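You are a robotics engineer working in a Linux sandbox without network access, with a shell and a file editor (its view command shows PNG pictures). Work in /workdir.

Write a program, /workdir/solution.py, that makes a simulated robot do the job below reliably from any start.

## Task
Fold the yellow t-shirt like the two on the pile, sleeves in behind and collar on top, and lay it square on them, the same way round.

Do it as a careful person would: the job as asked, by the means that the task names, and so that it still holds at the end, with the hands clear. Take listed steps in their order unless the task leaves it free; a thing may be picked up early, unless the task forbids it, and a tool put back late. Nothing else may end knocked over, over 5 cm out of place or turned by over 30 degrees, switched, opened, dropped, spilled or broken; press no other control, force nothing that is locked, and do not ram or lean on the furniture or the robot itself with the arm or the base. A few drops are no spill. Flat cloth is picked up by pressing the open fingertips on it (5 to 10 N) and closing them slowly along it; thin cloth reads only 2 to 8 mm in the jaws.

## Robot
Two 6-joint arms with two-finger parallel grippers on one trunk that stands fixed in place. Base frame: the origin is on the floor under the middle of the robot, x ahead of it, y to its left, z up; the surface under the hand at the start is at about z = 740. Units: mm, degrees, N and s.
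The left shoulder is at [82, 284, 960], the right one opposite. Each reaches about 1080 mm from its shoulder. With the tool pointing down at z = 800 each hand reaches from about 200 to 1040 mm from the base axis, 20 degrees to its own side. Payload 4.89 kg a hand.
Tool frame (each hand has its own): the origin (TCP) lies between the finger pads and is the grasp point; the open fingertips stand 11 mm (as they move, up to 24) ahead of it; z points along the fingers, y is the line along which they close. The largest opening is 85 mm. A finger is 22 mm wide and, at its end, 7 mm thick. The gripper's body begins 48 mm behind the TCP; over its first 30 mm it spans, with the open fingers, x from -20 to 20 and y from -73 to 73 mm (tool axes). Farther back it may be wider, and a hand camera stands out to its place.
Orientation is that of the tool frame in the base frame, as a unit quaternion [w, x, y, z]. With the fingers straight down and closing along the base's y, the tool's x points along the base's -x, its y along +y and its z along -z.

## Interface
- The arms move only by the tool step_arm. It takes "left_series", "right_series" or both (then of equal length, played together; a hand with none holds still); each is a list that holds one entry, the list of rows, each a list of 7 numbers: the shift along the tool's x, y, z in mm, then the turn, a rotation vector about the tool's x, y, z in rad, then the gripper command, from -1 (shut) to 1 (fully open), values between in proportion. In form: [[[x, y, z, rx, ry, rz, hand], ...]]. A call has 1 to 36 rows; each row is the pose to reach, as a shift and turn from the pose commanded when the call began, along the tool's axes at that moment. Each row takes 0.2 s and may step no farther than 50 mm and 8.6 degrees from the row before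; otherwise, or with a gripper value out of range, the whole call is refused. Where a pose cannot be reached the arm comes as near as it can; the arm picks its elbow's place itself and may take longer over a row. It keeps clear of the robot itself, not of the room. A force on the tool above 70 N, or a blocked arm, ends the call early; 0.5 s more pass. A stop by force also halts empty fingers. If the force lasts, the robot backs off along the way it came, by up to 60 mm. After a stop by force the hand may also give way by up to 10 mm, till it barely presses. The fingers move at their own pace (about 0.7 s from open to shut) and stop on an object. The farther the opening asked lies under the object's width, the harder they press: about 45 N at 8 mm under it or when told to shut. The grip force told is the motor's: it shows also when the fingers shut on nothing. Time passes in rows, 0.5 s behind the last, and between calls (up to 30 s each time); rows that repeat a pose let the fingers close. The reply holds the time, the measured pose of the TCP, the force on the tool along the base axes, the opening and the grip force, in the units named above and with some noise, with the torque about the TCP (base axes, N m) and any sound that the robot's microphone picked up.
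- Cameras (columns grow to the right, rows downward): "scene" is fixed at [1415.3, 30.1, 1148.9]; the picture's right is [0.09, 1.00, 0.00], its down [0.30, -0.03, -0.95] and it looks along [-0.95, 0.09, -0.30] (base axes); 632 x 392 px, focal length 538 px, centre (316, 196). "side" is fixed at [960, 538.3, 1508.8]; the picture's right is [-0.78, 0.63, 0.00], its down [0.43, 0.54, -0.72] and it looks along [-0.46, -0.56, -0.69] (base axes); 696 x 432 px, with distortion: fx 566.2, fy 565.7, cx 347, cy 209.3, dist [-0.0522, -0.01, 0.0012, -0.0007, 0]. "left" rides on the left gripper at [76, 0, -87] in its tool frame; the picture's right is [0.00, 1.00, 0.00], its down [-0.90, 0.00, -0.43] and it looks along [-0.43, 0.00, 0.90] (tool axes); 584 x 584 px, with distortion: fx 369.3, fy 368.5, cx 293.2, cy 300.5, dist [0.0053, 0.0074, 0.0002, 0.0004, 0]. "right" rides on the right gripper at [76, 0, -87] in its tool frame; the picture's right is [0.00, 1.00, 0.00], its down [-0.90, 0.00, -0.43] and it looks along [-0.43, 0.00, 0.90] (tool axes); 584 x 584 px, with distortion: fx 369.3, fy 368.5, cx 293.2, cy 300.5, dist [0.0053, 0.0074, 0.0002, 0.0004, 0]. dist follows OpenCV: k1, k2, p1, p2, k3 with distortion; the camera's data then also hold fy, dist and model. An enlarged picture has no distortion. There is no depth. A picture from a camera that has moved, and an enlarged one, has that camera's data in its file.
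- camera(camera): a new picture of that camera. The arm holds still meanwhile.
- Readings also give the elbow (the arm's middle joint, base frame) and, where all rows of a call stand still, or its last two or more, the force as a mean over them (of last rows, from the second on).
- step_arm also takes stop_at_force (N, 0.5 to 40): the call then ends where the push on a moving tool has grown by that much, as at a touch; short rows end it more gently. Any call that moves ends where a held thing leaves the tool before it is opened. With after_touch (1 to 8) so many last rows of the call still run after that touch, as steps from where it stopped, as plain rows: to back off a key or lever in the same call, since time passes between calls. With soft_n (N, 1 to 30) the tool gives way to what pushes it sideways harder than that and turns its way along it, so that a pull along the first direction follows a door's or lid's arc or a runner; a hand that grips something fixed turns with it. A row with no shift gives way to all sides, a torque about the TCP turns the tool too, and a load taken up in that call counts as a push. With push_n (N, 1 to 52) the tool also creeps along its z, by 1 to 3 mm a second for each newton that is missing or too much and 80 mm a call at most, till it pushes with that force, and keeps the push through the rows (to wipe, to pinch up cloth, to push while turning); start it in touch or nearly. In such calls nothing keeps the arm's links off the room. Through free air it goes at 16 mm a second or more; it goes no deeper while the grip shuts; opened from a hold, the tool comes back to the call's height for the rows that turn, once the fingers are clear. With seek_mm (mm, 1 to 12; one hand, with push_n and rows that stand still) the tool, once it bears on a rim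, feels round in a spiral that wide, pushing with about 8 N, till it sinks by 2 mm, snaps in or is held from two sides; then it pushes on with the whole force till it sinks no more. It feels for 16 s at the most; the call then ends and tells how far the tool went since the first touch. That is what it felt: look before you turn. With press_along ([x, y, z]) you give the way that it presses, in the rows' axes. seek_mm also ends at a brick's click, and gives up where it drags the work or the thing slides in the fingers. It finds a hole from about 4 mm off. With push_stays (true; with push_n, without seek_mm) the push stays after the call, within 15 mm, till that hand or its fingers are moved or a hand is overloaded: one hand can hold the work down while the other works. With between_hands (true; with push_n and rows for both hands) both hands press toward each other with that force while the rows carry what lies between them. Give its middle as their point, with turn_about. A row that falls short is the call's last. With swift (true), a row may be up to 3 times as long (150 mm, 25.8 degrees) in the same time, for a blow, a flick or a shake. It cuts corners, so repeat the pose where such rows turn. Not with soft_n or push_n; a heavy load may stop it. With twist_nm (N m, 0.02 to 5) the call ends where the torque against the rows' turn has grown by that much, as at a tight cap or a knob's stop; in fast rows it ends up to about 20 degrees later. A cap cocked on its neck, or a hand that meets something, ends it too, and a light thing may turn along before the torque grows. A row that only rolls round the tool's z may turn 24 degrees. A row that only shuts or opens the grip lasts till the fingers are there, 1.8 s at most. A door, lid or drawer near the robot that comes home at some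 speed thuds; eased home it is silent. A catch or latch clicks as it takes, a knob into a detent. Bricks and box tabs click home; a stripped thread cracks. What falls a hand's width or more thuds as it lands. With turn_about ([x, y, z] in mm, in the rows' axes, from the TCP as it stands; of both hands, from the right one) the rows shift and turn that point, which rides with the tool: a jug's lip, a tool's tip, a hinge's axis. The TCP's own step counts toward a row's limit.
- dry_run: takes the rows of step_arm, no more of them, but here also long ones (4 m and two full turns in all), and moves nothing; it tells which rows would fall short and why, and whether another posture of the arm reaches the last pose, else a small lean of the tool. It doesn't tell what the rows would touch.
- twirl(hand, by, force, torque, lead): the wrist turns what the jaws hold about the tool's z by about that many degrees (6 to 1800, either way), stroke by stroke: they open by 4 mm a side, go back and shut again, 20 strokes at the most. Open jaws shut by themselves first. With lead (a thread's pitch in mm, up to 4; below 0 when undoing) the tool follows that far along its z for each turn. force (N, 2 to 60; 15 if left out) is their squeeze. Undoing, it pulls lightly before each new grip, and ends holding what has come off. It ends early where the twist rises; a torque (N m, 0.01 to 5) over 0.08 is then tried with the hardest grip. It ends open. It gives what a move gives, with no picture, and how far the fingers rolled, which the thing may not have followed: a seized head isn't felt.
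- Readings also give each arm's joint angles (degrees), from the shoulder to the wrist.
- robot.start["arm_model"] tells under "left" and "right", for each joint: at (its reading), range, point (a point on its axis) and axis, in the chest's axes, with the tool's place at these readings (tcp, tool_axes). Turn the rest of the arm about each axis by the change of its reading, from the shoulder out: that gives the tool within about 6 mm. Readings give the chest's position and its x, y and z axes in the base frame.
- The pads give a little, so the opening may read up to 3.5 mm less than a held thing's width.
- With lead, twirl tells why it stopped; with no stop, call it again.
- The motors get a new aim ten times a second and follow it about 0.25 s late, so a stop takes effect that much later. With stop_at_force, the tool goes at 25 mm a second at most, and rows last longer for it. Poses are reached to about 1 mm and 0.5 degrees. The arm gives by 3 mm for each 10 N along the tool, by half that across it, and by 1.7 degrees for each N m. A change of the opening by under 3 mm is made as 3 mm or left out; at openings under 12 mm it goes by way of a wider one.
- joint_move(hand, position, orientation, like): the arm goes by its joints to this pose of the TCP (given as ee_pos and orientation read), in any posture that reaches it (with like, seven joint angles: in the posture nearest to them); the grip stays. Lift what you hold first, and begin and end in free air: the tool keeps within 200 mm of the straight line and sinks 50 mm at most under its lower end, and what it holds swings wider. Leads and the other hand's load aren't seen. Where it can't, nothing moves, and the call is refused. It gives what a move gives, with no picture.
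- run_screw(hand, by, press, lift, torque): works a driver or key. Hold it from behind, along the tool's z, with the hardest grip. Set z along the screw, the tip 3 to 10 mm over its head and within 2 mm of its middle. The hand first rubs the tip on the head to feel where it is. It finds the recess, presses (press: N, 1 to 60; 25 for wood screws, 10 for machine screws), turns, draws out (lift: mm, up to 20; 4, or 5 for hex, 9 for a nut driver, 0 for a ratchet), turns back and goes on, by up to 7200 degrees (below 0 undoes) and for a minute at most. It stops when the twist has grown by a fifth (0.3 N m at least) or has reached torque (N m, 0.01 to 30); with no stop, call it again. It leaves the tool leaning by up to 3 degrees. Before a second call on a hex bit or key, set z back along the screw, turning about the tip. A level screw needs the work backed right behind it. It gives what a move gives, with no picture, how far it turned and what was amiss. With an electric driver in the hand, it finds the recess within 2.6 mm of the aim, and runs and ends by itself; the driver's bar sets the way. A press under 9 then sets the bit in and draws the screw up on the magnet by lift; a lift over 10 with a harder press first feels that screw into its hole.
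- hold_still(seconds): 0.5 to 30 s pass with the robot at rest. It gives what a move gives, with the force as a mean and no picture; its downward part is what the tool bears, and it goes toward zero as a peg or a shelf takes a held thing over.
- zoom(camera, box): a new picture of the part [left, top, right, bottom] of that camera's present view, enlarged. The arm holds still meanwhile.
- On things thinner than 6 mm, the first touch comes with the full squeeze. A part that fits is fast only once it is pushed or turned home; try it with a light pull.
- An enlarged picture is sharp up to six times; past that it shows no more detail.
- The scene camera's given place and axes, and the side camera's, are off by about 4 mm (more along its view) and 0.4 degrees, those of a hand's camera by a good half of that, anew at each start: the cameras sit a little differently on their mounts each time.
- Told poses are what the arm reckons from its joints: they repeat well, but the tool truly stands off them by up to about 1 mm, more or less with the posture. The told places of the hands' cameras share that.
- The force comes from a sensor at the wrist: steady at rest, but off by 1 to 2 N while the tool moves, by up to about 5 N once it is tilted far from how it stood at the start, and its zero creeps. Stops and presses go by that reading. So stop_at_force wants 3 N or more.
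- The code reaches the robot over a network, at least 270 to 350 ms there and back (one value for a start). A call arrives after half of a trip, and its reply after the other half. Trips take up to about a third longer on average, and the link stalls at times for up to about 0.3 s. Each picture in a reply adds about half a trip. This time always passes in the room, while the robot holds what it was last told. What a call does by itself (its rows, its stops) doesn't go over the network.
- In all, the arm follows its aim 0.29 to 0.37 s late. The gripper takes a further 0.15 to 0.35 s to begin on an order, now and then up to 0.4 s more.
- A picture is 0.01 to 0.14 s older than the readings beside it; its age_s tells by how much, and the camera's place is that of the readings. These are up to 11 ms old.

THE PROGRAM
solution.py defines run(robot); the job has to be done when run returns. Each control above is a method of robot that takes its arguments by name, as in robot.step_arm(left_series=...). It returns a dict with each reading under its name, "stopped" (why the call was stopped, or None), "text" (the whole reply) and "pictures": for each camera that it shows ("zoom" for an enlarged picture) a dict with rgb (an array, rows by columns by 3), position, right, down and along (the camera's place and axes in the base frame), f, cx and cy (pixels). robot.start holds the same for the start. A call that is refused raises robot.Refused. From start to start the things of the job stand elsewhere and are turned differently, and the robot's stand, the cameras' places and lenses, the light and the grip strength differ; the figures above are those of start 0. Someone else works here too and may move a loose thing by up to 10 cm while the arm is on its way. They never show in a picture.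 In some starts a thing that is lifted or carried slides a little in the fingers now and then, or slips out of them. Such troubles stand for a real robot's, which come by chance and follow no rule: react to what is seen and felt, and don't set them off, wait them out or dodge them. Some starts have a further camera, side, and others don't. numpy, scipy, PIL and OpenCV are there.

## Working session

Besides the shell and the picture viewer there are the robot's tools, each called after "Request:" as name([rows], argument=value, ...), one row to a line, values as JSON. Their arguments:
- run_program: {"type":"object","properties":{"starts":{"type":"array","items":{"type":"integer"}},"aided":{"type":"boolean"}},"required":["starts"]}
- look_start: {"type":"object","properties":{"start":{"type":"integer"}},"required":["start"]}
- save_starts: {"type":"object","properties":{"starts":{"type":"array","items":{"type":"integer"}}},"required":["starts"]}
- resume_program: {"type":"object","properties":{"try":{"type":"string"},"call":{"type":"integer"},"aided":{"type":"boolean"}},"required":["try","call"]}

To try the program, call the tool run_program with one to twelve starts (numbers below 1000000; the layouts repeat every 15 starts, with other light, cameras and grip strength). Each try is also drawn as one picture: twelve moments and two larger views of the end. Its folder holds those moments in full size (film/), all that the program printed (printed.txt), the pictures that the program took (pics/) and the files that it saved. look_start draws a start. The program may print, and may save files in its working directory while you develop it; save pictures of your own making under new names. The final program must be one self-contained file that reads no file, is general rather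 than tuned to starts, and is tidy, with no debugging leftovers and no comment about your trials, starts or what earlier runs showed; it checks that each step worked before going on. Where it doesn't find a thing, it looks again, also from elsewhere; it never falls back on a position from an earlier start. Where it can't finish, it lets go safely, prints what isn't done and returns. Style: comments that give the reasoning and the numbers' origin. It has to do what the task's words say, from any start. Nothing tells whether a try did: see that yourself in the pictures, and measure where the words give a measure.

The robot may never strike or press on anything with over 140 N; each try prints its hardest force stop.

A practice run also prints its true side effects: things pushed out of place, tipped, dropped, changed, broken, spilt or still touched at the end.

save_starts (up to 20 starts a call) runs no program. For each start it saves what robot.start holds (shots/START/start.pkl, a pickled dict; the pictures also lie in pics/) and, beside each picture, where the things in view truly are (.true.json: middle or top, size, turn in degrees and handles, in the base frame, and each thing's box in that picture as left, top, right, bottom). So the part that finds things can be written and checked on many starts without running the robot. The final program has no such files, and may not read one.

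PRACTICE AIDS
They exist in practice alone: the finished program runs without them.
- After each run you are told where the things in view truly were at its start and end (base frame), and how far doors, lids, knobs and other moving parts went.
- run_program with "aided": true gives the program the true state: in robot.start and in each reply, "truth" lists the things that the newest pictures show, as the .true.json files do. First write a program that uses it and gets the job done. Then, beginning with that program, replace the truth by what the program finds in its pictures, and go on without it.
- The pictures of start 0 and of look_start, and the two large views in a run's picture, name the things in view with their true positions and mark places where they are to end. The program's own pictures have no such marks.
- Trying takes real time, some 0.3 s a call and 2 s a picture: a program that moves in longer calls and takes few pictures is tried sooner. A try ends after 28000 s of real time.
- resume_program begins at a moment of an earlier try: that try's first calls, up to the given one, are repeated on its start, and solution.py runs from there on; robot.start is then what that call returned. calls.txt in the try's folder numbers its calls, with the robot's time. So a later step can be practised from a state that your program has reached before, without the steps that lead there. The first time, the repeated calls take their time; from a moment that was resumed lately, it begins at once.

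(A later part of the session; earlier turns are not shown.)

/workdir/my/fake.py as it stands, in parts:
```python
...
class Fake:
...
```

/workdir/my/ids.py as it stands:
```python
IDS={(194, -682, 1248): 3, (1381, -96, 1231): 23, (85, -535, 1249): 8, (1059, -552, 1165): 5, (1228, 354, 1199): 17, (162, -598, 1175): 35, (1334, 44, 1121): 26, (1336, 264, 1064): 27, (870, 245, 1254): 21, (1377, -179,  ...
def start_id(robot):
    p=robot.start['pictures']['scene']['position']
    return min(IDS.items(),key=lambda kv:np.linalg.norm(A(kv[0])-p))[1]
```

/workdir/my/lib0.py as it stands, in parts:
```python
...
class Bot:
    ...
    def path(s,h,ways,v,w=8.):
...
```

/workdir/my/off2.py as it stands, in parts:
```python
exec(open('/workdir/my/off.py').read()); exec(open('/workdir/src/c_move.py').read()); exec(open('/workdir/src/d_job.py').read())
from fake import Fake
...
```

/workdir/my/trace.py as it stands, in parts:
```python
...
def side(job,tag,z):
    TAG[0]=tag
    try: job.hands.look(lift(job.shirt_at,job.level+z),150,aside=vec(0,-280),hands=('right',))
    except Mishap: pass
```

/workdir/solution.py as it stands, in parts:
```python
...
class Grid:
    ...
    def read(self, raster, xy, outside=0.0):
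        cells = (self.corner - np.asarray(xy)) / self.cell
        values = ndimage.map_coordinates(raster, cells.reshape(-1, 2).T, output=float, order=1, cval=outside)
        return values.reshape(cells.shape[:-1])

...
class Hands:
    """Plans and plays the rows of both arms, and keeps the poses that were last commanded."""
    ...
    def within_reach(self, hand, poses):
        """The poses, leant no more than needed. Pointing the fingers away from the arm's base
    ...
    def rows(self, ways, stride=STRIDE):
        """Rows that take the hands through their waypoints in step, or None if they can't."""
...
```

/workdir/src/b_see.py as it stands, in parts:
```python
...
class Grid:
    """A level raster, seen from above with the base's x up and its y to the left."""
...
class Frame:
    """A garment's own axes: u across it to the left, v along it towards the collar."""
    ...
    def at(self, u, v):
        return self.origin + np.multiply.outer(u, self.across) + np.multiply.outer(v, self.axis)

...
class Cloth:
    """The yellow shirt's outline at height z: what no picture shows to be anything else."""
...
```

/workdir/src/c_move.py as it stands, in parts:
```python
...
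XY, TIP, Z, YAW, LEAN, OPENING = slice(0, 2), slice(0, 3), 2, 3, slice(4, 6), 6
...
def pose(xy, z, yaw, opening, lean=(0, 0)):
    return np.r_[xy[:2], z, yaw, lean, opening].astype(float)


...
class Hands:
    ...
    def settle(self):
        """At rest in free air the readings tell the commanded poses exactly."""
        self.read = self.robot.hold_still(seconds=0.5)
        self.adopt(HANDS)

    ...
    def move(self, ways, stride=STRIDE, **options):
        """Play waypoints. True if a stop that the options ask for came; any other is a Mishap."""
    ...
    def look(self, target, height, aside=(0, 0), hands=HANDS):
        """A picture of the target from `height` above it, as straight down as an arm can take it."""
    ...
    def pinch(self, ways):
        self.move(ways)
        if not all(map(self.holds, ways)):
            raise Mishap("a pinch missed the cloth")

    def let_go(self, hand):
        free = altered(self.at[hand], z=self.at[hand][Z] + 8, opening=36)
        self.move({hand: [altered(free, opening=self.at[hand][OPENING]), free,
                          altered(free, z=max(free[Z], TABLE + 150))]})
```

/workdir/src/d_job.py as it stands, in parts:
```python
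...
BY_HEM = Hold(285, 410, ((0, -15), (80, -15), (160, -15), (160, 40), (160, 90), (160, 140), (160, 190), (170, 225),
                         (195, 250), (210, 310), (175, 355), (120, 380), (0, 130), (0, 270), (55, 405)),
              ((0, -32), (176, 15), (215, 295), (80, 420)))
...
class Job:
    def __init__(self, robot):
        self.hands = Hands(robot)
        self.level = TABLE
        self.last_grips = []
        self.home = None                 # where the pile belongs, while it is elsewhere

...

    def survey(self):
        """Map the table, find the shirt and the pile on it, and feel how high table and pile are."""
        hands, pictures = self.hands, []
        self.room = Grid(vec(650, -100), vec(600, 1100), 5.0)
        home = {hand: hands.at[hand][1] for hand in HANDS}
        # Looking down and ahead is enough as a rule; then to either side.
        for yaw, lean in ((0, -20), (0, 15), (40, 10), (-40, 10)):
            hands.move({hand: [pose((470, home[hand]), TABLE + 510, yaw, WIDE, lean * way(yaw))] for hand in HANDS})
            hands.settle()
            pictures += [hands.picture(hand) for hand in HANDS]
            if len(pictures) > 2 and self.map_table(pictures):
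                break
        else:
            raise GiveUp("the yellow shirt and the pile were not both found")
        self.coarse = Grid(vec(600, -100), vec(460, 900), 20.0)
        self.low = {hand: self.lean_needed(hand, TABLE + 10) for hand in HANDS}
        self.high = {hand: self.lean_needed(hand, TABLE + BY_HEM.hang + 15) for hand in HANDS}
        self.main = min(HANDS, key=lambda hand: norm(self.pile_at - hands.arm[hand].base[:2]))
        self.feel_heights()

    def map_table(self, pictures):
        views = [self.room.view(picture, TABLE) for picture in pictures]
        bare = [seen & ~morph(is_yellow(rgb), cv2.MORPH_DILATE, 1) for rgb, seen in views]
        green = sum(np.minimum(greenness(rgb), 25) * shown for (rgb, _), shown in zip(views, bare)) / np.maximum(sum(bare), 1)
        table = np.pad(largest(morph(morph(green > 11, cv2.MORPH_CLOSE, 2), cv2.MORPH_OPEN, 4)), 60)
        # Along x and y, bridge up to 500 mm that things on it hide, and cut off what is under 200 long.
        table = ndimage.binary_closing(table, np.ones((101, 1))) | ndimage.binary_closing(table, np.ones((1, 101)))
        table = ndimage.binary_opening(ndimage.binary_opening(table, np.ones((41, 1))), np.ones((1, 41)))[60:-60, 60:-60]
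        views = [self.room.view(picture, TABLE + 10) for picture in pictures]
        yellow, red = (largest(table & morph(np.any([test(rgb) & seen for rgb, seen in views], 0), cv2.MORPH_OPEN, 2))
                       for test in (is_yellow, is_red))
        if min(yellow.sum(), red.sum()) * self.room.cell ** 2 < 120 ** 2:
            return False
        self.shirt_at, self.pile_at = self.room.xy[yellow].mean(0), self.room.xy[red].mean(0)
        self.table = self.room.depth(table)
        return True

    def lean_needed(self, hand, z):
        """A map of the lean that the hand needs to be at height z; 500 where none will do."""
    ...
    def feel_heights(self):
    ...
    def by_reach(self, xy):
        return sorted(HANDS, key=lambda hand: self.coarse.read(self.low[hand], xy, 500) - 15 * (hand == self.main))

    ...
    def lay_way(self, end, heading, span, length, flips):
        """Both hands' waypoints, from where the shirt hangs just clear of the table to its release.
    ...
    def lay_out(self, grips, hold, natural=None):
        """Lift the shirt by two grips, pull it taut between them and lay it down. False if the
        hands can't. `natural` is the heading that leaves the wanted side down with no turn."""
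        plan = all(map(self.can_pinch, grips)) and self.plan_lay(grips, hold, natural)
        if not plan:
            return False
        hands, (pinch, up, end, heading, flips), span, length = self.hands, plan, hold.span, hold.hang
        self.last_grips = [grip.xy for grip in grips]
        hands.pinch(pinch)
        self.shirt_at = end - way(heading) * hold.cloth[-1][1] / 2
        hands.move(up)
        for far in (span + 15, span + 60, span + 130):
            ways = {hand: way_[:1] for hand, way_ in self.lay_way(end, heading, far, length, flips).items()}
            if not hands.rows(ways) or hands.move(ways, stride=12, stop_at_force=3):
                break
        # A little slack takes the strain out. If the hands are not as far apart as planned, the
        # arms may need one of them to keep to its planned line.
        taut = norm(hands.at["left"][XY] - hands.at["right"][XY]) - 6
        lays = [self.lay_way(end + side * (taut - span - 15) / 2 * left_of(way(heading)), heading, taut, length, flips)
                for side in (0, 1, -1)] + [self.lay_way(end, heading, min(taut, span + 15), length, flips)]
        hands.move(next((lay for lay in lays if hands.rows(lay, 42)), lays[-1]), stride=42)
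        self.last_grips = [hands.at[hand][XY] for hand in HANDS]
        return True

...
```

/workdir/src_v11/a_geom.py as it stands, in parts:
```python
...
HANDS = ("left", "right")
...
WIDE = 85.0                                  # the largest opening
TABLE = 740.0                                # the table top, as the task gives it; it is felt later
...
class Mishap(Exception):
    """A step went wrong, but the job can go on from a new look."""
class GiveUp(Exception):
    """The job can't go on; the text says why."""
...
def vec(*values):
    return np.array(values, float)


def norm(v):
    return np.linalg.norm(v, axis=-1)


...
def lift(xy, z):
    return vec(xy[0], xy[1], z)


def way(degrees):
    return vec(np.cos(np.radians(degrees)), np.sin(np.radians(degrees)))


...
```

```bash
cd /workdir; tail -c +28001 src/d_job.py
```

```text
ARC]
            paths.append(path + release(path[-1], ahead, bite))
        plan = self.side_by_side(grips, paths, PRESS, 5)
        return plan and (*plan[:2], plan[2][0][XY] + frame.at(0, length - folded / 2) - start)

    def can_finish(self, frame):
        """Whether a shirt that lies flat with its hem at this frame can be folded and stacked."""
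        plan = frame.axis @ self.pile.frame.axis < 0 and self.plan_hem(frame, (0, 0), BY_HEM.hang + 15)
        if not plan:
            return False
        u, v = np.meshgrid(*(np.linspace(-0.5, 0.5, 5) * (size + RIM) for size in (self.pile.width, self.pile.length)))
        return bool(self.places_for_pile(Frame(plan[2], frame.axis).at(u.ravel(), v.ravel())))

    def fold_hem(self, cloth, axis):
        """With both hands, fold the hem up to the shoulders."""
        for _ in range(3):
            middle, width, length = cloth.oblong(axis)
            if length < 1.2 * self.pile.length:
                return cloth, middle.axis
            if length < 1.7 * self.pile.length or abs(width - self.pile.width - RIM) > 30:
                break
            hems = [length / 2 - cloth.run(middle.at(side * SPREAD, 0), -middle.axis) for side in (1, -1)]
            plan = self.plan_hem(Frame(middle.at(0, -length / 2), middle.axis), hems, length)
            if plan is None:
                break
            try:
                self.hands.pinch(plan[0])
                self.hands.move(plan[1], stride=32)
                self.shirt_at = plan[2]
            except Mishap:
                self.put_down()
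            cloth = self.see_shirt(520, 15)
        raise Mishap("the hem could not be folded up")

    # ------------------------------------------------------------ onto the pile

    def plan_carry(self, cloth, axis, target):
        """Lift the folded shirt by its shoulders, hem and all, and lay it down over its fold,
        which turns its front up."""
        frame, _, length = cloth.oblong(axis)
        back, ends = -frame.axis, [frame.at(side * SPREAD, 0) for side in (1, -1)]
        shoulders, bite, top = np.mean([cloth.run(end, frame.axis) for end in ends]), TUNE["bite"], self.pile.top
        grips = [edge_grip(end - shoulders * back, back, bite, 16) for end in ends]
        start, hang = frame.at(0, shoulders - bite), length / 2 + shoulders - bite + 12
        ahead, end = target.axis, target.at(0, shoulders - bite)
        spin = wrap(bearing(ahead) - bearing(back))
        path = [pose(start + 10 * back, self.level + 45, 0, 0),
                pose(start + 0.6 * hang * back, self.level + hang + 15, 0, 0),
                pose(start + 0.7 * hang * back, top + hang + 35, 0, 0)]
        path += [pose(end - behind * ahead, top + height, spin, 0, -lean * ahead)
                 for behind, height, lean in ((hang + 25, hang + 25, 0), (hang - 5, hang - 8, 7), (0.55 * hang, 0.68 * hang, 18),
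                                              (30, 58, 32), (0, 24, 35))]
        return self.side_by_side(grips, [path + release(path[-1], ahead, bite, 34)], TUNE["press"], TUNE["scoop"])

    def places_for_pile(self, things):
        """Where the pile could stand for both hands to reach it, best first, each with the corner
        of its way there. It goes by a push across and one along it, in either order, and has to
        stay on the table and clear of these points."""
        frame, half = self.pile.frame, vec(self.pile.width, self.pile.length) / 2
        steps = np.array(list(itertools.product(np.arange(-460.0, 461, 20), np.arange(-300.0, 301, 20))))
        goal, via = np.vstack([steps, steps]), np.vstack([steps * (1, 0), steps * (0, 1)])

        def lean(hand, own):
            return self.coarse.read(self.low[hand], frame.at(*own.T), 500)

        # Costs count as degrees of lean: up to 15 do no harm, and a push is worth 10.
        cost = TUNE["push"] * (goal != 0).sum(1) + 0.02 * abs(goal).sum(1)
        for (hand, side), end in itertools.product(zip(HANDS, np.sign(frame.across[1]) * vec(1, -1)), (1, -1)):
            cost += over(lean(hand, goal + (side * SPREAD, end * (half[1] - 45))) - 15)
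            cost += over(-self.room.read(self.table, frame.at(*(goal + (side, end) * half).T), -99))
        points = np.column_stack(frame.own(things))[:, None]
        for start, end in ((0 * via, via), (via, goal)):
            clear = (abs(points - (start + end) / 2) - abs(end - start) / 2 - half).max(2).min(0)
            pusher = np.min([lean(hand, start - np.sign(end - start) * (half + 50)) for hand in HANDS], 0)
            cost += (start != end).any(1) * (0.3 * over(45 - clear) + 3 * over(22 - clear) + pusher)
        return [(frame.at(*via[k]), frame.at(*goal[k])) for k in np.argsort(cost)[:16] if cost[k] < 80]

    def push_pile(self, direction, distance, half):
        """Push the pile by its side, `half` from its middle, with both open fingertips low down, which
        keeps it from turning. They lead the hand, so that they touch only the lowest shirt."""
        hands, plans = self.hands, []
        touch = self.pile.frame.origin - (half + RIM / 2 + 11) * direction
        for hand, flip, lean in itertools.product(HANDS, (0, 180), (24, 12)):
            low = [hands.pinch_pose(hand, touch + run * direction, self.level + 5, bearing(direction) + flip, WIDE, lean * direction)
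                   for run in (-32, distance / 2, distance, distance - 32)]
            if all(step is not None for step in low):
                way_ = [altered(low[0], z=self.level + 150), *low, altered(low[-1], z=self.level + 150)]
                plans.append((hands.strain(hand, way_) - 2 * low[0][LEAN] @ direction, hand, way_))
        strain, hand, way_ = min(plans, key=lambda plan: plan[0], default=[np.inf] * 3)
        if strain == np.inf:
            raise GiveUp("no hand can push the pile")
        hands.move({hand: [altered(hands.at[hand], z=max(hands.at[hand][Z], self.level + 150)), way_[0],
                           altered(way_[1], z=self.level + 95)]})
        # The pile slides at a few newtons; more means that something is in the way.
        if not (hands.move({hand: way_[1:2]}, stop_at_force=10) or hands.move({hand: way_[2:4]}, stop_at_force=20)):
            self.pile_at = self.pile.frame.origin + distance * direction
        back = hands.at[hand][XY] - 32 * direction
        hands.move({hand: [altered(hands.at[hand], xy=back), altered(hands.at[hand], xy=back, z=self.level + 150)]})

    def slide_pile(self, goal, see):
        """Push the pile across and then along until `see` finds it at the goal."""
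        for _ in range(6):
            u, v = Frame(self.pile.frame.origin, self.home.axis).own(goal)
            if abs(u) > 18:
                self.push_pile(np.sign(u) * self.home.across, abs(u), self.pile.width / 2)
            elif abs(v) > 18:
                self.push_pile(np.sign(v) * self.home.axis, abs(v), self.pile.length / 2)
            else:
                return
            see()
        raise GiveUp("the pile does not slide where it should")

    def return_pile(self, see):
        if self.home is not None:
            self.slide_pile(self.home.origin, see)
            self.home = None

    def see_stack(self):
        """With the shirt on top, it is the shirt that shows where the pile is."""
        self.shirt_at = self.pile_at
        cloth = self.see_shirt(520, self.pile.top - self.level + 15)
        self.pile.frame = cloth.oblong(self.pile.frame.axis)[0]
        self.pile_at = self.pile.frame.origin

    def stack(self, cloth, axis):
        """Lay the folded shirt on the pile. That takes both hands, so a pile that only one of them
        reaches is slid nearer for it."""
        self.see_pile()
        frame = self.pile.frame
        stops = next((stops for stops in self.places_for_pile(cloth.edge[::8])
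                      if self.plan_carry(cloth, axis, Frame(stops[-1], frame.axis))), None)
        if stops is None:
            raise Mishap("the hands can't carry the shirt to the pile")
        if norm(stops[-1] - frame.origin) > 1:
            self.home = frame
            for stop in stops:
                self.slide_pile(stop, self.see_pile)
        for _ in range(3):
            plan = self.plan_carry(self.see_shirt(520, 15), axis, self.pile.frame)
            if plan is None:
                break
            try:
                self.hands.pinch(plan[0])
            except Mishap:
                self.put_down()
                continue
            self.shirt_at = self.pile_at
            self.hands.move(plan[1], stride=32)
            return
        raise Mishap("the folded shirt could not be picked up")

    def fault(self):
        """What is wrong with the shirt on the pile, by the task's measures; None if nothing."""
        pile = self.pile
        cloth = self.see_shirt(520, pile.top - self.level + 15)
        u, v = pile.frame.own(cloth.edge)
        size = vec(pile.width, pile.length) + RIM
        low, high = vec(u.min(), v.min()), vec(u.max(), v.max())
        if abs(high - low - size).max() > 25:
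            return "it is not the size of the others"
        red = morph(is_red(cloth.rgb) & ~cloth.mask, cv2.MORPH_OPEN, 2) & (cloth.depth > -120)
        if max(abs(high - size / 2).max(), abs(low + size / 2).max()) > 25 or (red & (cloth.depth < -40)).any():
            return "it does not lie square on the pile"
        if not cloth.shows_print(pile.frame.at(0, -0.15 * pile.length)):
            return "its front is not on top"
        return None

    # ------------------------------------------------------------ the whole job

    def work(self):
        self.survey()
        for _ in range(3):
            try:
                self.stack(*self.fold_hem(*self.fold_sides(*self.open_out())))
                fault = self.fault()
            except Mishap as mishap:
                fault = str(mishap)
                self.put_down()
            if fault is None:
                self.return_pile(self.see_stack)
                return
            print("Beginning again:", fault)
        raise GiveUp(fault)

    def leave(self):
        """Lay down what the hands hold, and bring the pile back if it was moved."""
        self.put_down()
        if self.home is not None:
            self.see_pile()
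            self.return_pile(self.see_pile)


# A fold's arc as (share of the way, rise over that way's length, trailing lean): up and down at
# about 50 degrees, so that the flap neither pulls nor pushes the rest. The fingers trail more and
# more, to leave the edge pointing onwards.
ARC = ((0.08, 0.2, 0), (0.28, 0.43, 6), (0.5, 0.58, 19), (0.72, 0.47, 29), (0.9, 0.22, 38), (1, 0, 42))


def release(last, onwards, bite, opening=22):
    """Waypoints that open the fingers and draw them off an edge, the way that it points."""
    free = altered(last, opening=opening)
    return [free, altered(free, xy=free[XY] + (bite + 10) * onwards, z=free[Z] + 8),
            altered(free, xy=free[XY] + (bite + 10) * onwards, z=free[Z] + 70, lean=0.5 * free[LEAN])]


def run(robot):
    job = Job(robot)
    try:
        job.work()
        print("The yellow t-shirt lies folded on the pile.")
    except (GiveUp, Mishap, robot.Refused) as reason:
        print("Not done: the yellow t-shirt is not neatly on the pile;", reason)
        try:
            job.leave()
        except (GiveUp, Mishap, robot.Refused) as reason:
            print("Things could not all be put back;", reason)
```

```bash
cd /workdir; cat my/fake.py; cat my/d12.py; cat my/e13.py; cat my/mk.sh; cat my/trace.py; cat my/dev.py
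```

```text
"""kinematic stand-in for smoke tests; the shirt is a scripted polygon"""
import pickle,sys,os,numpy as np,cv2,json,glob
from scipy.spatial.transform import Rotation as Ro
EDGE={0:(80,255),1:(-370,265),2:(-70,215),3:(-170,300),4:(-220,260),5:(30,200),7:(330,210),8:(-170,290),9:(-230,295),10:(20,200),11:(30,205),12:(-120,245),13:(330,200),14:(40,205)}
HP={0:(801,66,839,-186,-93),1:(752,-403,778,-673,-74),2:(703,-82,740,-361,-90),3:(844,-177,880,-485,-69),4:(794,-222,828,-521,-88),5:(708,26,791,-253,-112),7:(733,359,750,60,-90),8:(842,-171,807,-482,-105),9:(836,-206,840,-520,-90),10:(743,20,766,-286,-95),11:(736,29,746,-256,-82),12:(759,-105,808,-429,-114),13:(696,330,749,60,-64),14:(774,52,777,-283,-72)}
HEAP=[(135,40),(135,-20),(85,-55),(40,-115),(-35,-135),(-38,-85),(30,-72),(-40,-70),(-135,-70),(-140,-20),(-110,15),(-50,15),(-90,45),(-55,62),(-15,50),(-70,125),(-45,145),(30,105)]
LAY1=[(0,210),(35,215),(45,165),(290,155),(290,-155),(45,-165),(35,-215),(0,-210)]
FLAT=[(0,155),(240,158),(310,210),(370,170),(418,55),(398,0),(418,-55),(370,-170),(310,-210),(240,-158),(0,-155)]
TOP=[(418,55),(398,0),(418,-55)]; RF=[(370,-170),(310,-210),(240,-158),(0,-155)]; LF=[(0,92),(200,97),(395,88)]
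STEPS=[[(0,60),(15,152),(150,100),(395,88)]+TOP+RF,LF+TOP+RF,LF+TOP+[(395,-88),(150,-100),(15,-152),(0,-60)],LF+TOP+[(395,-88),(200,-97),(0,-92)],[(190,95),(395,88)]+TOP+[(395,-88),(190,-95)]]
class Fake:
    class Refused(Exception): pass
    def __init__(s,n):
        s.start=pickle.load(open(f'/workdir/shots/{n}/start.pkl','rb')); s.L=n%15; s.t=0; s.stage=0
        s.p={h:np.array(s.start[h+'_ee_pos']) for h in('left','right')}; s.R={h:Ro.from_quat(np.roll(s.start[h+'_orientation'],-1)).as_matrix() for h in s.p}; s.w={h:85. for h in s.p}
        s.poly=np.array(HEAP)+HP[s.L][:2]; s.frame=None; s.pile=np.array(HP[s.L][2:4],float)
    def rd(s,st=None):
        r={'t':s.t,'stopped':st,'text':''}
        for h in s.p: r.update({h+'_ee_pos':s.p[h].tolist(),h+'_orientation':np.roll(Ro.from_matrix(s.R[h]).as_quat(),1).tolist(),h+'_grip_width':max(4,round(s.w[h],1)),h+'_contact_force':[0,0,0]})
        return r
    def hold_still(s,seconds): s.t+=seconds+.4; return s.rd()
    def step_arm(s,left_series=None,right_series=None,stop_at_force=None,**k):
        S={h:np.array(x[0]) for h,x in(('left',left_series),('right',right_series)) if x}; p0=dict(s.p); R0=dict(s.R); s.t+=.85
        for a in S.values():
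            assert 1<=len(a)<=36; b=np.vstack([np.zeros(7),a]); assert np.linalg.norm(np.diff(b[:,:3],axis=0),axis=1).max()<=50
            assert np.degrees((Ro.from_rotvec(b[:-1,3:6]).inv()*Ro.from_rotvec(b[1:,3:6])).magnitude()).max()<=8.6
        for i in range(len(a)):
            s.t+=.2; pl=dict(s.p); w0=s.w[list(S)[0]]; was=all(w<1 for w in s.w.values()); prev=(s.p['left']+s.p['right'])/2
            for h,a in S.items(): s.p[h]=p0[h]+R0[h]@a[i,:3]; s.R[h]=R0[h]@Ro.from_rotvec(a[i,3:6]).as_matrix(); s.w[h]=(a[i,6]+1)*42.5
            mid=(s.p['left']+s.p['right'])/2
            if was and mid[2]>1000: s.hi=mid
            if hasattr(s,'nolay'): pass
            elif was and s.w['left']>1:
                s.stage+=1; d=(s.p['left']-s.p['right'])[:2]; d/=np.linalg.norm(d); v=np.array([-d[1],d[0]])
                if s.stage<3:
                    v*=np.sign(v@(s.hi-mid)[:2]); s.poly=np.array([mid[:2]+v*(x-15)+d*y for x,y in(LAY1 if s.stage==1 else FLAT)]); s.frame=(mid[:2]-15*v,v,np.array([-v[1],v[0]]))
                else:
                    v=s.frame[1] if s.stage==7 else -v*np.sign(-v[0]); d=np.array([-v[1],v[0]]); mid=sum(s.p[h]+24*s.R[h][:,2] for h in s.p)/2
                    s.poly=np.array([mid[:2]+v*(x-(345 if s.stage==7 else 345))+d*y for x,y in STEPS[4]])
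                    if s.stage==8: s.z=795
            elif len(S)==1 and w0<1 and s.w[h]>1 and s.stage>=2:
                s.stage+=1; o,v,d=s.frame; s.poly=np.array([o+v*x+d*y for x,y in STEPS[s.stage-3]])
            if len(S)==1 and stop_at_force==20:
                mv=(s.p[h]-pl[h])[:2]; go=min(np.linalg.norm(mv),max(0,np.linalg.norm((s.p[h]-p0[h])[:2])-32)); mv*=go/(np.linalg.norm(mv)+1e-9); s.pile=s.pile+mv
                if s.stage>=8: s.poly=s.poly+mv
            if stop_at_force and stop_at_force<5:
                if len(S)==2 and np.linalg.norm(s.p['left']-s.p['right'])>(410 if s.stage==0 else 288): return s.rd('force')
                if len(S)==1:
                    h=list(S)[0]; z=782 if np.linalg.norm(s.p[h][:2]-HP[s.L][2:4])<90 else 740
                    if s.p[h][2]-11<z: s.p[h][2]=z+11; return s.rd('force')
        return s.rd()
    def camera(s,camera):
        if camera=='scene': return {'pictures':{}}
        R=s.R[camera]; P=dict(position=s.p[camera]+R@[76,0,-87],right=R[:,1],down=R@[-.902,0,-.432],along=R@[-.432,0,.902],f=369.,cx=292.,cy=292.)
        im=np.zeros((584,584,3),np.uint8)+110
        def poly(q,z,c,line=False):
            q=np.array(q,float); q=np.vstack([np.linspace(a,b,30) for a,b in zip(q,np.roll(q,-1,0))]); X=np.c_[q,np.full(len(q),z)]-P['position']; d=np.maximum(X@P['along'],20)
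            u=(np.c_[292+369*X@P['right']/d,292+369*X@P['down']/d]*8).astype(np.int32)
            cv2.polylines(im,[u],False,c,2,8,3) if line else cv2.fillPoly(im,[u],c,8,3)
        ye,xe=EDGE[s.L]; poly([(xe,ye),(xe+270,ye),(xe+270,ye+130),(xe+820,ye+130),(xe+820,ye-1200),(xe,ye-1200)],740,(130,170,145))
        a=np.radians(HP[s.L][4]+90); v=np.array([np.cos(a),np.sin(a)]); u=np.array([-v[1],v[0]]); c=s.pile
        poly([c+i*114*v+j*94*u for i,j in((1,1),(1,-1),(-1,-1),(-1,1))],776,(230,100,90)); poly([c+95*v+45*u,c+65*v,c+95*v-45*u],776,(170,70,60),True)
        poly(s.poly,getattr(s,'z',744),(250,230,100)); P['rgb']=im; s.t+=.5
        r={'pictures':{camera:P}}
        if s.stage>1:
            o,v,d=s.frame; r['truth']=[{'name':'yellow t-shirt','own_corners':[[*(o+v*x+d*y),745] for x,y in((0,155),(0,-155),(310,-210),(310,210))],'neck':[*(o+v*388),745]}]
        return r
if __name__=='__main__':
    os.makedirs('/tmp/fk',exist_ok=True); os.chdir('/tmp/fk'); src=open('/workdir/solution.py').read()
    import time
    for n in map(int,sys.argv[1].split(',')):
        os.system('rm -f /tmp/fk/*'); G={'__name__':'sol'}; exec(compile(src,'/workdir/solution.py','exec'),G); f=Fake(n); t0=time.time(); G['run'](f)
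        print('== start',n,'sim',round(f.t),'cpu',round(time.time()-t0,1))
        if os.path.exists('log.txt'): print(''.join(l[:200]+('\n' if len(l)>200 else '') for l in open('log.txt') if len(sys.argv)>2 or not l.startswith(('t=','pic'))),end='')
import sys,os; sys.path.insert(0,'/workdir/my'); os.makedirs('/tmp/fk',exist_ok=True); os.chdir('/tmp/fk')
exec(open('/workdir/solution.py').read()); from fake import Fake
src=open('/workdir/my/d6.py').read(); exec(src[src.index('def why'):src.index('_f=Hands')])
_m=Hands.move
def m(s,ways,stride=STRIDE,**k):
    if s.rows(ways,stride) is None: print('FAIL',why(s,ways) if len(ways)==2 else '',{h:[s.at[h].round().tolist()]+[p.round().tolist() for p in w] for h,w in ways.items()}); traceback.print_stack(limit=3)
    return _m(s,ways,stride,**k)
Hands.move=m
run(Fake(int(sys.argv[1])))
VAR={0:dict(push=60,bite=46),2:dict(share=.69),3:dict(bite=62,share=.76),4:dict(press=1.3,scoop=5),5:dict(push=60,share=.69),7:dict(bite=46,share=.76),8:dict(bite=62,press=1.3),9:dict(),10:dict(bite=46,press=1.3,scoop=5,share=.69),11:dict(share=.76),12:dict(bite=46),13:dict(bite=62,share=.69)}
_fa=Job.fault
def fa(s):
    r=_fa(s); side(s,'side',55); return None
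Job.fault=fa
def run(robot):
    sid=start_id(robot); TUNE.update(VAR.get(sid%15,{})); log('start',sid,TUNE)
    try: _run(Spy(robot,430))
    except TimeUp: log('time up')
    except Exception: log(traceback.format_exc())
#!/bin/bash
cd /workdir; cat src/[a-z]_*.py > solution.py
if [ -n "$1" ]; then cat my/dev.py my/model.py my/res.py my/res2.py my/trace.py >> solution.py; sed 's/A(kv\[0\])/np.array(kv[0])/' my/ids.py >> solution.py; cat my/$1.py >> solution.py; fi

# ======================= tracing
def wrap_tag(name,tag,show=None):
    f=getattr(Job,name)
    def g(s,*a,**k):
        if tag: TAG[0]=tag
        r=f(s,*a,**k)
        if show: log(name,*show(s,r,*a))
        return r
    setattr(Job,name,g)
_mi=Mishap.__init__
def mi(s,*a): log('MISHAP',*a); _mi(s,*a)
Mishap.__init__=mi
_gi=GiveUp.__init__
def gi(s,*a): log('GIVEUP',*a); _gi(s,*a)
GiveUp.__init__=gi
def ob(c,a):
    f,w,l=c.oblong(a); return f.origin,bearing(f.axis),w,l
def truth_fit(s):
    y,p=s.hands.robot.y,s.hands.robot.pile
    if not(y and p): return ''
    F=Frame(p['centre'][:2],way(p['yaw']+90)); F=Frame(F.origin,F.axis*np.sign(F.axis@s.pile.frame.axis))
    return 'TRUE corners %s neck %s top %s pile %s %s'%(np.round(F.own(np.array(y['corners'])[:,:2])).T.astype(int).tolist(),np.round(F.own(np.array(y['neck'][:2]))).tolist(),y['top_z']-782,p['centre'][:2],p['yaw'])
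wrap_tag('survey','s',lambda s,r:(s.pile.frame.origin,bearing(s.pile.frame.axis),s.pile.width,s.pile.length,s.pile.top,s.level))
wrap_tag('open_out','o',lambda s,r:(r[1].frame.origin,bearing(r[1].frame.axis),r[1].width))
wrap_tag('plan_lay',None,lambda s,r,*a:(r and (r[2].tolist(),r[3],r[4]),))
wrap_tag('is_flat',None,lambda s,r,c,h:(r,h.fault,h.width,c.area/1000,c.reach(h.frame.origin,h.frame.axis)))
wrap_tag('fold_sides','f',lambda s,r,*a:ob(*r))
wrap_tag('fold_hem','half',lambda s,r,*a:(*ob(*r),s.used))
wrap_tag('stack','st',lambda s,r,*a:(s.used,))
wrap_tag('see_pile',None,lambda s,r:(s.pile.frame.origin,bearing(s.pile.frame.axis)))
wrap_tag('see_stack','back',lambda s,r:(s.pile.frame.origin,bearing(s.pile.frame.axis),truth_fit(s)))
wrap_tag('push_pile',None,lambda s,r,d,x,h:(d,x))
wrap_tag('drag','o',lambda s,r,*a:())
_ss=Job.see_shirt
def ss(s,*a,**k): s.last=_ss(s,*a,**k); return s.last
Job.see_shirt=ss
def ext(s):
    u,v=s.pile.frame.own(s.last.edge); return np.array([u.min(),u.max(),v.min(),v.max()])
wrap_tag('fault','end',lambda s,r:(r,ext(s),*ob(s.last,s.pile.frame.axis)[1:],truth_fit(s)))
_run=run
def side(job,tag,z):
    TAG[0]=tag
    try: job.hands.look(lift(job.shirt_at,job.level+z),150,aside=vec(0,-280),hands=('right',))
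    except Mishap: pass

# ======================= dev harness
import time, pickle, traceback
LOG=open('log.txt','a',buffering=1)
def log(*a): print(*[np.round(x,1).tolist() if isinstance(x,(np.ndarray,float)) else x for x in a],file=LOG)

class TimeUp(BaseException): pass
class Spy:
    def __init__(s,robot,limit):
        s.r=robot; s.start=robot.start; s.Refused=robot.Refused; s.n=0; s.t=robot.start.get('t',0); s.limit=limit; s.y=None; s.pile=None; s.calls=0; s.t0=time.time(); s.note(robot.start)
    def note(s,r):
        for t in r.get('truth',[]) or []:
            if 'yellow' in t['name']: s.y=t
            if 'red' in t['name']: s.pile=t
    def step_arm(s,**k):
        if s.t>s.limit: raise TimeUp()
        t0=time.time(); r=s.r.step_arm(**k); s.t=r['t']; s.calls+=1
        m=f"t={r['t']:.1f} #{s.calls} real={time.time()-t0:.0f}"
        for h in HANDS:
            if h+'_series' in k: m+=f" | {h[0]}{len(k[h+'_series'][0])} {np.round(r[h+'_ee_pos']).astype(int).tolist()} F={r[h+'_contact_force']} w={r[h+'_grip_width']}"
        log(m,(r['stopped'] or '')[:90]); return r
    def hold_still(s,**k):
        s.calls+=1; r=s.r.hold_still(**k); s.t=r['t']; return r
    def camera(s,**k):
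        s.calls+=1; r=s.r.camera(**k); s.note(r); return r
    def __getattr__(s,n): return getattr(s.r,n)
TAG=['s']
_pic=Hands.picture
def _picture(self,hand):
    p=_pic(self,hand); s=self.robot; s.n+=1
    name=f'p{s.n:02d}_{TAG[0]}'
    pickle.dump({'pic':{**p,'rgb':cv2.imencode('.png',p['rgb'])[1],'clear':cv2.imencode('.png',p['clear'])[1].ravel()},'truth':s.y,'pile':s.pile,'t':s.t},open(name+'.pkl','wb'))
    if s.y: log('pic',name,f'#{s.calls}',{k:s.y.get(k) for k in('own_corners','neck','top_z','lies_open')})
    else: log('pic',name,f'#{s.calls}')
    return p
Hands.picture=_picture
```

```bash
cd /workdir; cat my/d6.py | head -40; my/mk.sh e13; timeout 300 python my/d12.py 4 2>&1 | cut -c1-1500 | tail -20
```

```text
import sys,os; sys.path.insert(0,'/workdir/my'); os.makedirs('/tmp/fk',exist_ok=True); os.chdir('/tmp/fk')
exec(open('/workdir/solution.py').read()); from fake import Fake,STEPS
def why(H,ways):
    P=[H.within_reach(h,ways[h]) for h in HANDS]
    if any(p is None for p in P): return 'unreach',[(h,[k for k,w in enumerate(ways[h]) if H.within_reach(h,[w]) is None]) for h in HANDS]
    a,b=map(H.links,HANDS,P); out=[]
    for i,(a0,a1,ra) in a.items():
        for j,(b0,b1,rb) in b.items():
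            g=gap(a0,a1,b0,b1)-ra-rb
            if g.min()<0: out.append((i,j,int(g.argmin()),int(g.min())))
    for nm,g in(('Lhand',hand_to_arm(a,b)),('Rhand',hand_to_arm(b,a))):
        if g.min()<MARGIN: out.append((nm,int(g.argmin()),int(g.min())))
    return out
_f=Hands.fit
def fit(s,w): print(sorted(why(s,w),key=lambda t:t[-1])[:3] if why(s,w)[:1]!=("unreach",) else why(s,w)); return _f(s,w)
Hands.fit=fit
for sid in map(int,sys.argv[1].split(',')):
    fk=Fake(sid); spy,job,axis=resume11(fk,sid); F=Frame(job.shirt_at-212*axis,axis); fk.poly=np.array([F.at(y,x) for x,y in STEPS[3]]); fk.stage=-99
    cloth=job.see_shirt(560,4)
    try: job.fold_hem(cloth,axis)
    except Mishap as e: print(sid,e)
  File "<string>", line 981, in lay_by_ends
  File "<string>", line 1102, in lay_out
  File "/workdir/my/d12.py", line 6, in m
    if s.rows(ways,stride) is None: print('FAIL',why(s,ways) if len(ways)==2 else '',{h:[s.at[h].round().tolist()]+[p.round().tolist() for p in w] for h,w in ways.items()}); traceback.print_stack(limit=3)
FAIL [] {'left': [[695.0, -203.0, 1085.0, -90.0, 36.0, -0.0, 0.0], [695.0, -206.0, 1085.0, -90.0, 36.0, -0.0, 0.0], [605.0, -206.0, 1020.0, -90.0, 30.0, -0.0, 0.0], [370.0, -206.0, 790.0, -90.0, 28.0, -0.0, 0.0], [330.0, -206.0, 755.0, -90.0, 28.0, -0.0, 0.0], [330.0, -206.0, 755.0, -90.0, 28.0, -0.0, 28.0], [304.0, -206.0, 770.0, -90.0, 22.0, -0.0, 28.0], [304.0, -206.0, 870.0, -90.0, -0.0, 0.0, 28.0]], 'right': [[695.0, -617.0, 1085.0, 90.0, 36.0, 0.0, 0.0], [695.0, -614.0, 1085.0, 90.0, 36.0, -0.0, 0.0], [605.0, -614.0, 1020.0, 90.0, 30.0, -0.0, 0.0], [370.0, -614.0, 790.0, 90.0, 28.0, -0.0, 0.0], [330.0, -614.0, 755.0, 90.0, 28.0, -0.0, 0.0], [330.0, -614.0, 755.0, 90.0, 28.0, -0.0, 28.0], [304.0, -614.0, 770.0, 90.0, 22.0, -0.0, 28.0], [304.0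, -614.0, 870.0, 90.0, -0.0, 0.0, 28.0]]}
Not done: the yellow t-shirt is not neatly on the pile; the yellow shirt is not in sight
```

```bash
cd /workdir; cat > my/d13.py <<'EOF'
import sys,os; sys.path.insert(0,'/workdir/my'); os.makedirs('/tmp/fk',exist_ok=True); os.chdir('/tmp/fk')
exec(open('/workdir/solution.py').read()); from fake import Fake
H=Hands(Fake(4))
a={'left':[695.0, -206.0, 1085.0, -90.0, 36.0, -0.0, 0.0],'right':[695.0, -614.0, 1085.0, 90.0, 36.0, -0.0, 0.0]}
W={'left': [[605.0, -206.0, 1020.0, -90.0, 30.0, -0.0, 0.0], [370.0, -206.0, 790.0, -90.0, 28.0, -0.0, 0.0], [330.0, -206.0, 755.0, -90.0, 28.0, -0.0, 0.0], [330.0, -206.0, 755.0, -90.0, 28.0, -0.0, 28.0], [304.0, -206.0, 770.0, -90.0, 22.0, -0.0, 28.0], [304.0, -206.0, 870.0, -90.0, -0.0, 0.0, 28.0]], 'right': [[605.0, -614.0, 1020.0, 90.0, 30.0, -0.0, 0.0], [370.0, -614.0, 790.0, 90.0, 28.0, -0.0, 0.0], [330.0, -614.0, 755.0, 90.0, 28.0, -0.0, 0.0], [330.0, -614.0, 755.0, 90.0, 28.0, -0.0, 28.0], [304.0, -614.0, 770.0, 90.0, 22.0, -0.0, 28.0], [304.0, -614.0, 870.0, 90.0, -0.0, 0.0, 28.0]]}
H.at={h:np.array(a[h]) for h in a}
for n in range(1,7):
    w={h:[np.array(p) for p in W[h][:n]] for h in W}
    print(n,[H.rows({h:w[h]},42) is not None for h in w],H.rows(w,42) is not None,[np.round(H.within_reach(h,w[h])[-1][4:6]).tolist() for h in w])
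for h in W:
    L=np.linspace(W[h][0],W[h][1],12); R=H.within_reach(h,L); print(h,np.round(R[:,4:6]).tolist() if R is not None else None)
    L=np.linspace(W[h][1],W[h][2],5); R=H.within_reach(h,L); print(h,np.round(R[:,4:6]).tolist() if R is not None else None)
EOF
python my/d13.py
```

```text
1 [True, True] True [[30.0, -0.0], [30.0, -0.0]]
2 [True, True] True [[28.0, -0.0], [23.0, 3.0]]
3 [True, True] True [[28.0, -0.0], [15.0, 10.0]]
4 [True, True] True [[28.0, -0.0], [15.0, 10.0]]
5 [True, True] True [[22.0, -0.0], [8.0, 11.0]]
6 [True, True] False [[-0.0, 0.0], [-0.0, 0.0]]
left [[30.0, 0.0], [30.0, 0.0], [30.0, 0.0], [29.0, 0.0], [29.0, 0.0], [29.0, 0.0], [29.0, 0.0], [29.0, 0.0], [29.0, 0.0], [28.0, 0.0], [28.0, 0.0], [28.0, -0.0]]
left [[28.0, 0.0], [28.0, 0.0], [28.0, 0.0], [28.0, 0.0], [28.0, -0.0]]
right [[30.0, 0.0], [30.0, 0.0], [30.0, 0.0], [29.0, 0.0], [29.0, 0.0], [29.0, 0.0], [29.0, 0.0], [29.0, 0.0], [29.0, 0.0], [28.0, 0.0], [27.0, 1.0], [23.0, 3.0]]
right [[23.0, 3.0], [22.0, 4.0], [19.0, 6.0], [18.0, 7.0], [15.0, 10.0]]
```

```bash
cd /workdir; python - <<'EOF'
import re
p='src/d_job.py'; s=open(p).read()
old=s[s.index("        # A little slack takes the strain out."):s.index("        self.last_grips = [hands.at[hand][XY] for hand in HANDS]")]
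new='''        # A little slack takes the strain out. If the hands are not as far apart as planned, the
        # arms may need the lay to end a little elsewhere.
        taut = norm(hands.at["left"][XY] - hands.at["right"][XY]) - 6
        narrower = (span + 15 - taut) / 2
        shifts = sorted(itertools.product((0, narrower, -narrower, 25, -25), (0, -25)), key=norm)
        lays = [self.lay_way(Frame(end, way(heading)).at(*shift), heading, taut, length, flips) for shift in shifts]
        hands.move(next((lay for lay in lays if hands.rows(lay, 42)), lays[0]), stride=42)
'''
s=s.replace(old,new)
old=s[s.index("    def survey(self):"):s.index("    def map_table(self, pictures):")]
new='''    def survey(self):
        """Map the table and the arms' reach, and feel how high table and pile are."""
        self.search()
        self.low = {hand: self.lean_needed(hand, TABLE + 10) for hand in HANDS}
        self.high = {hand: self.lean_needed(hand, TABLE + BY_HEM.hang + 15) for hand in HANDS}
        self.main = min(HANDS, key=lambda hand: norm(self.pile_at - self.hands.arm[hand].base[:2]))
        self.feel_heights()

    def search(self):
        """Look over the whole table for the shirt and the pile."""
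        hands, pictures = self.hands, []
        # Looking down and ahead is enough as a rule; then to either side.
        for yaw, lean in ((0, -20), (0, 15), (40, 10), (-40, 10)):
            hands.move({hand: [pose((470, self.lanes[hand]), TABLE + 510, yaw, WIDE, lean * way(yaw))] for hand in HANDS})
            hands.settle()
            pictures += [hands.picture(hand) for hand in HANDS]
            if len(pictures) > 2 and self.map_table(pictures):
                return
        raise GiveUp("the yellow shirt and the pile were not both found")

'''
s=s.replace(old,new)
s=s.replace('''        self.level = TABLE
        self.last_grips = []
''','''        self.lanes = {hand: self.hands.at[hand][1] for hand in HANDS}
        self.room = Grid(vec(650, -100), vec(600, 1100), 5.0)
        self.coarse = Grid(vec(600, -100), vec(460, 900), 20.0)
        self.level = TABLE
        self.last_grips = []
''')
s=s.replace('''        for _ in range(3):
            picture = self.hands.look(lift(self.shirt_at, self.level), height, hands=self.by_reach(self.shirt_at))
            cloth = Cloth(Grid(self.shirt_at, 400, 2.0), [picture], self.level + z)
            if cloth.found:
                off, self.shirt_at = norm(cloth.centre - self.shirt_at), cloth.centre
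                if cloth.whole and off < 130:
                    return cloth
            height = 680
''','''        for _ in range(4):
            picture = self.hands.look(lift(self.shirt_at, self.level), height, hands=self.by_reach(self.shirt_at))
            cloth = Cloth(Grid(self.shirt_at, 400, 2.0), [picture], self.level + z)
            if cloth.found:
                off, self.shirt_at = norm(cloth.centre - self.shirt_at), cloth.centre
                if cloth.whole and off < 130:
                    return cloth
            else:
                self.search()
            height = 680
''')
open(p,'w').write(s)
p='src/c_move.py'; s=open(p).read()
s=s.replace('''        self.move(ways)
        if not all(map(self.holds, ways)):
            raise Mishap("a pinch missed the cloth")
''','''        try:
            self.move(ways)
        except Mishap:
            # A stop that comes as the fingers meet does no harm.
            if any(self.at[hand][Z] > way_[-1][Z] + 25 for hand, way_ in ways.items()):
                raise
        if not all(map(self.holds, ways)):
            raise Mishap("a pinch missed the cloth")
''')
open(p,'w').write(s)
EOF
my/mk.sh e13; timeout 550 python my/fake.py 4,12 2>&1 | cut -c1-200 | tail -60
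```

```text
The yellow t-shirt lies folded on the pile.
== start 4 sim 248 cpu 7.3
start 4 {'round': 13, 'bite': 54, 'press': 1.3, 'scoop': 5, 'push': 10, 'share': 0.73}
survey [828.1, -521.0] 2.0 189.5 229.4 782.0 740.0
plan_lay ([330.0, -410.0], 180, (0, 0))
is_flat False 0.5 316.1 98.2 288.0
plan_lay ([700.0, -230.0], 40, (0, 0))
is_flat True 0.3 311.6 134.1 396.0
open_out [718.8, -213.7] -139.9 311.6
fold_sides [561.1, -346.6] -140.0 188.0 415.0
fold_hem [552.0, -354.3] -140.1 179.5 222.6 (0.2, 7, 1)
see_pile [828.2, -521.2] 2.1
push_pile [1.0, 0.0] 20.0
see_pile [848.1, -520.3] 2.1
push_pile [-0.0, 1.0] 319.9
see_pile [836.6, -200.6] 1.9
stack (1, 7, 0)
fault its front is not on top [-99.3, 89.9, -109.4, 122.2] 4.0 183.5 228.0 
push_pile [0.0, -1.0] 320.0
see_stack [855.0, -521.8] 3.9 
push_pile [-1.0, -0.0] 26.7
see_stack [830.7, -522.6] 3.6 
The yellow t-shirt lies folded on the pile.
== start 12 sim 249 cpu 6.9
start 12 {'round': 13, 'bite': 46, 'press': 3, 'scoop': 0, 'push': 10, 'share': 0.73}
survey [808.1, -429.1] -24.0 189.0 229.5 782.0 740.0
plan_lay ([320.0, -350.0], 180, (0, 0))
is_flat False 0.6 316.4 98.1 289.0
plan_lay ([670.0, -120.0], 45, (0, 0))
is_flat True 0.3 311.4 134.1 398.0
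open_out [688.1, -102.1] -135.0 311.4
fold_sides [541.1, -248.6] -135.0 188.0 414.6
fold_hem [504.9, -284.9] -135.0 181.0 222.9 (0.2, 7, 0)
see_pile [808.0, -429.2] -24.0
push_pile [-0.4, -0.9] 260.0
see_pile [702.0, -666.5] -24.1
push_pile [-0.9, 0.4] 299.9
see_pile [428.0, -544.4] -24.1
stack (0.6, 7, 0)
fault its front is not on top [-105.5, 91.1, -104.7, 132.2] -19.6 183.0 226.9 
push_pile [0.4, 0.9] 260.0
see_stack [546.2, -316.1] -19.6 
push_pile [0.9, -0.4] 285.2
see_stack [807.2, -433.0] -19.4 
```

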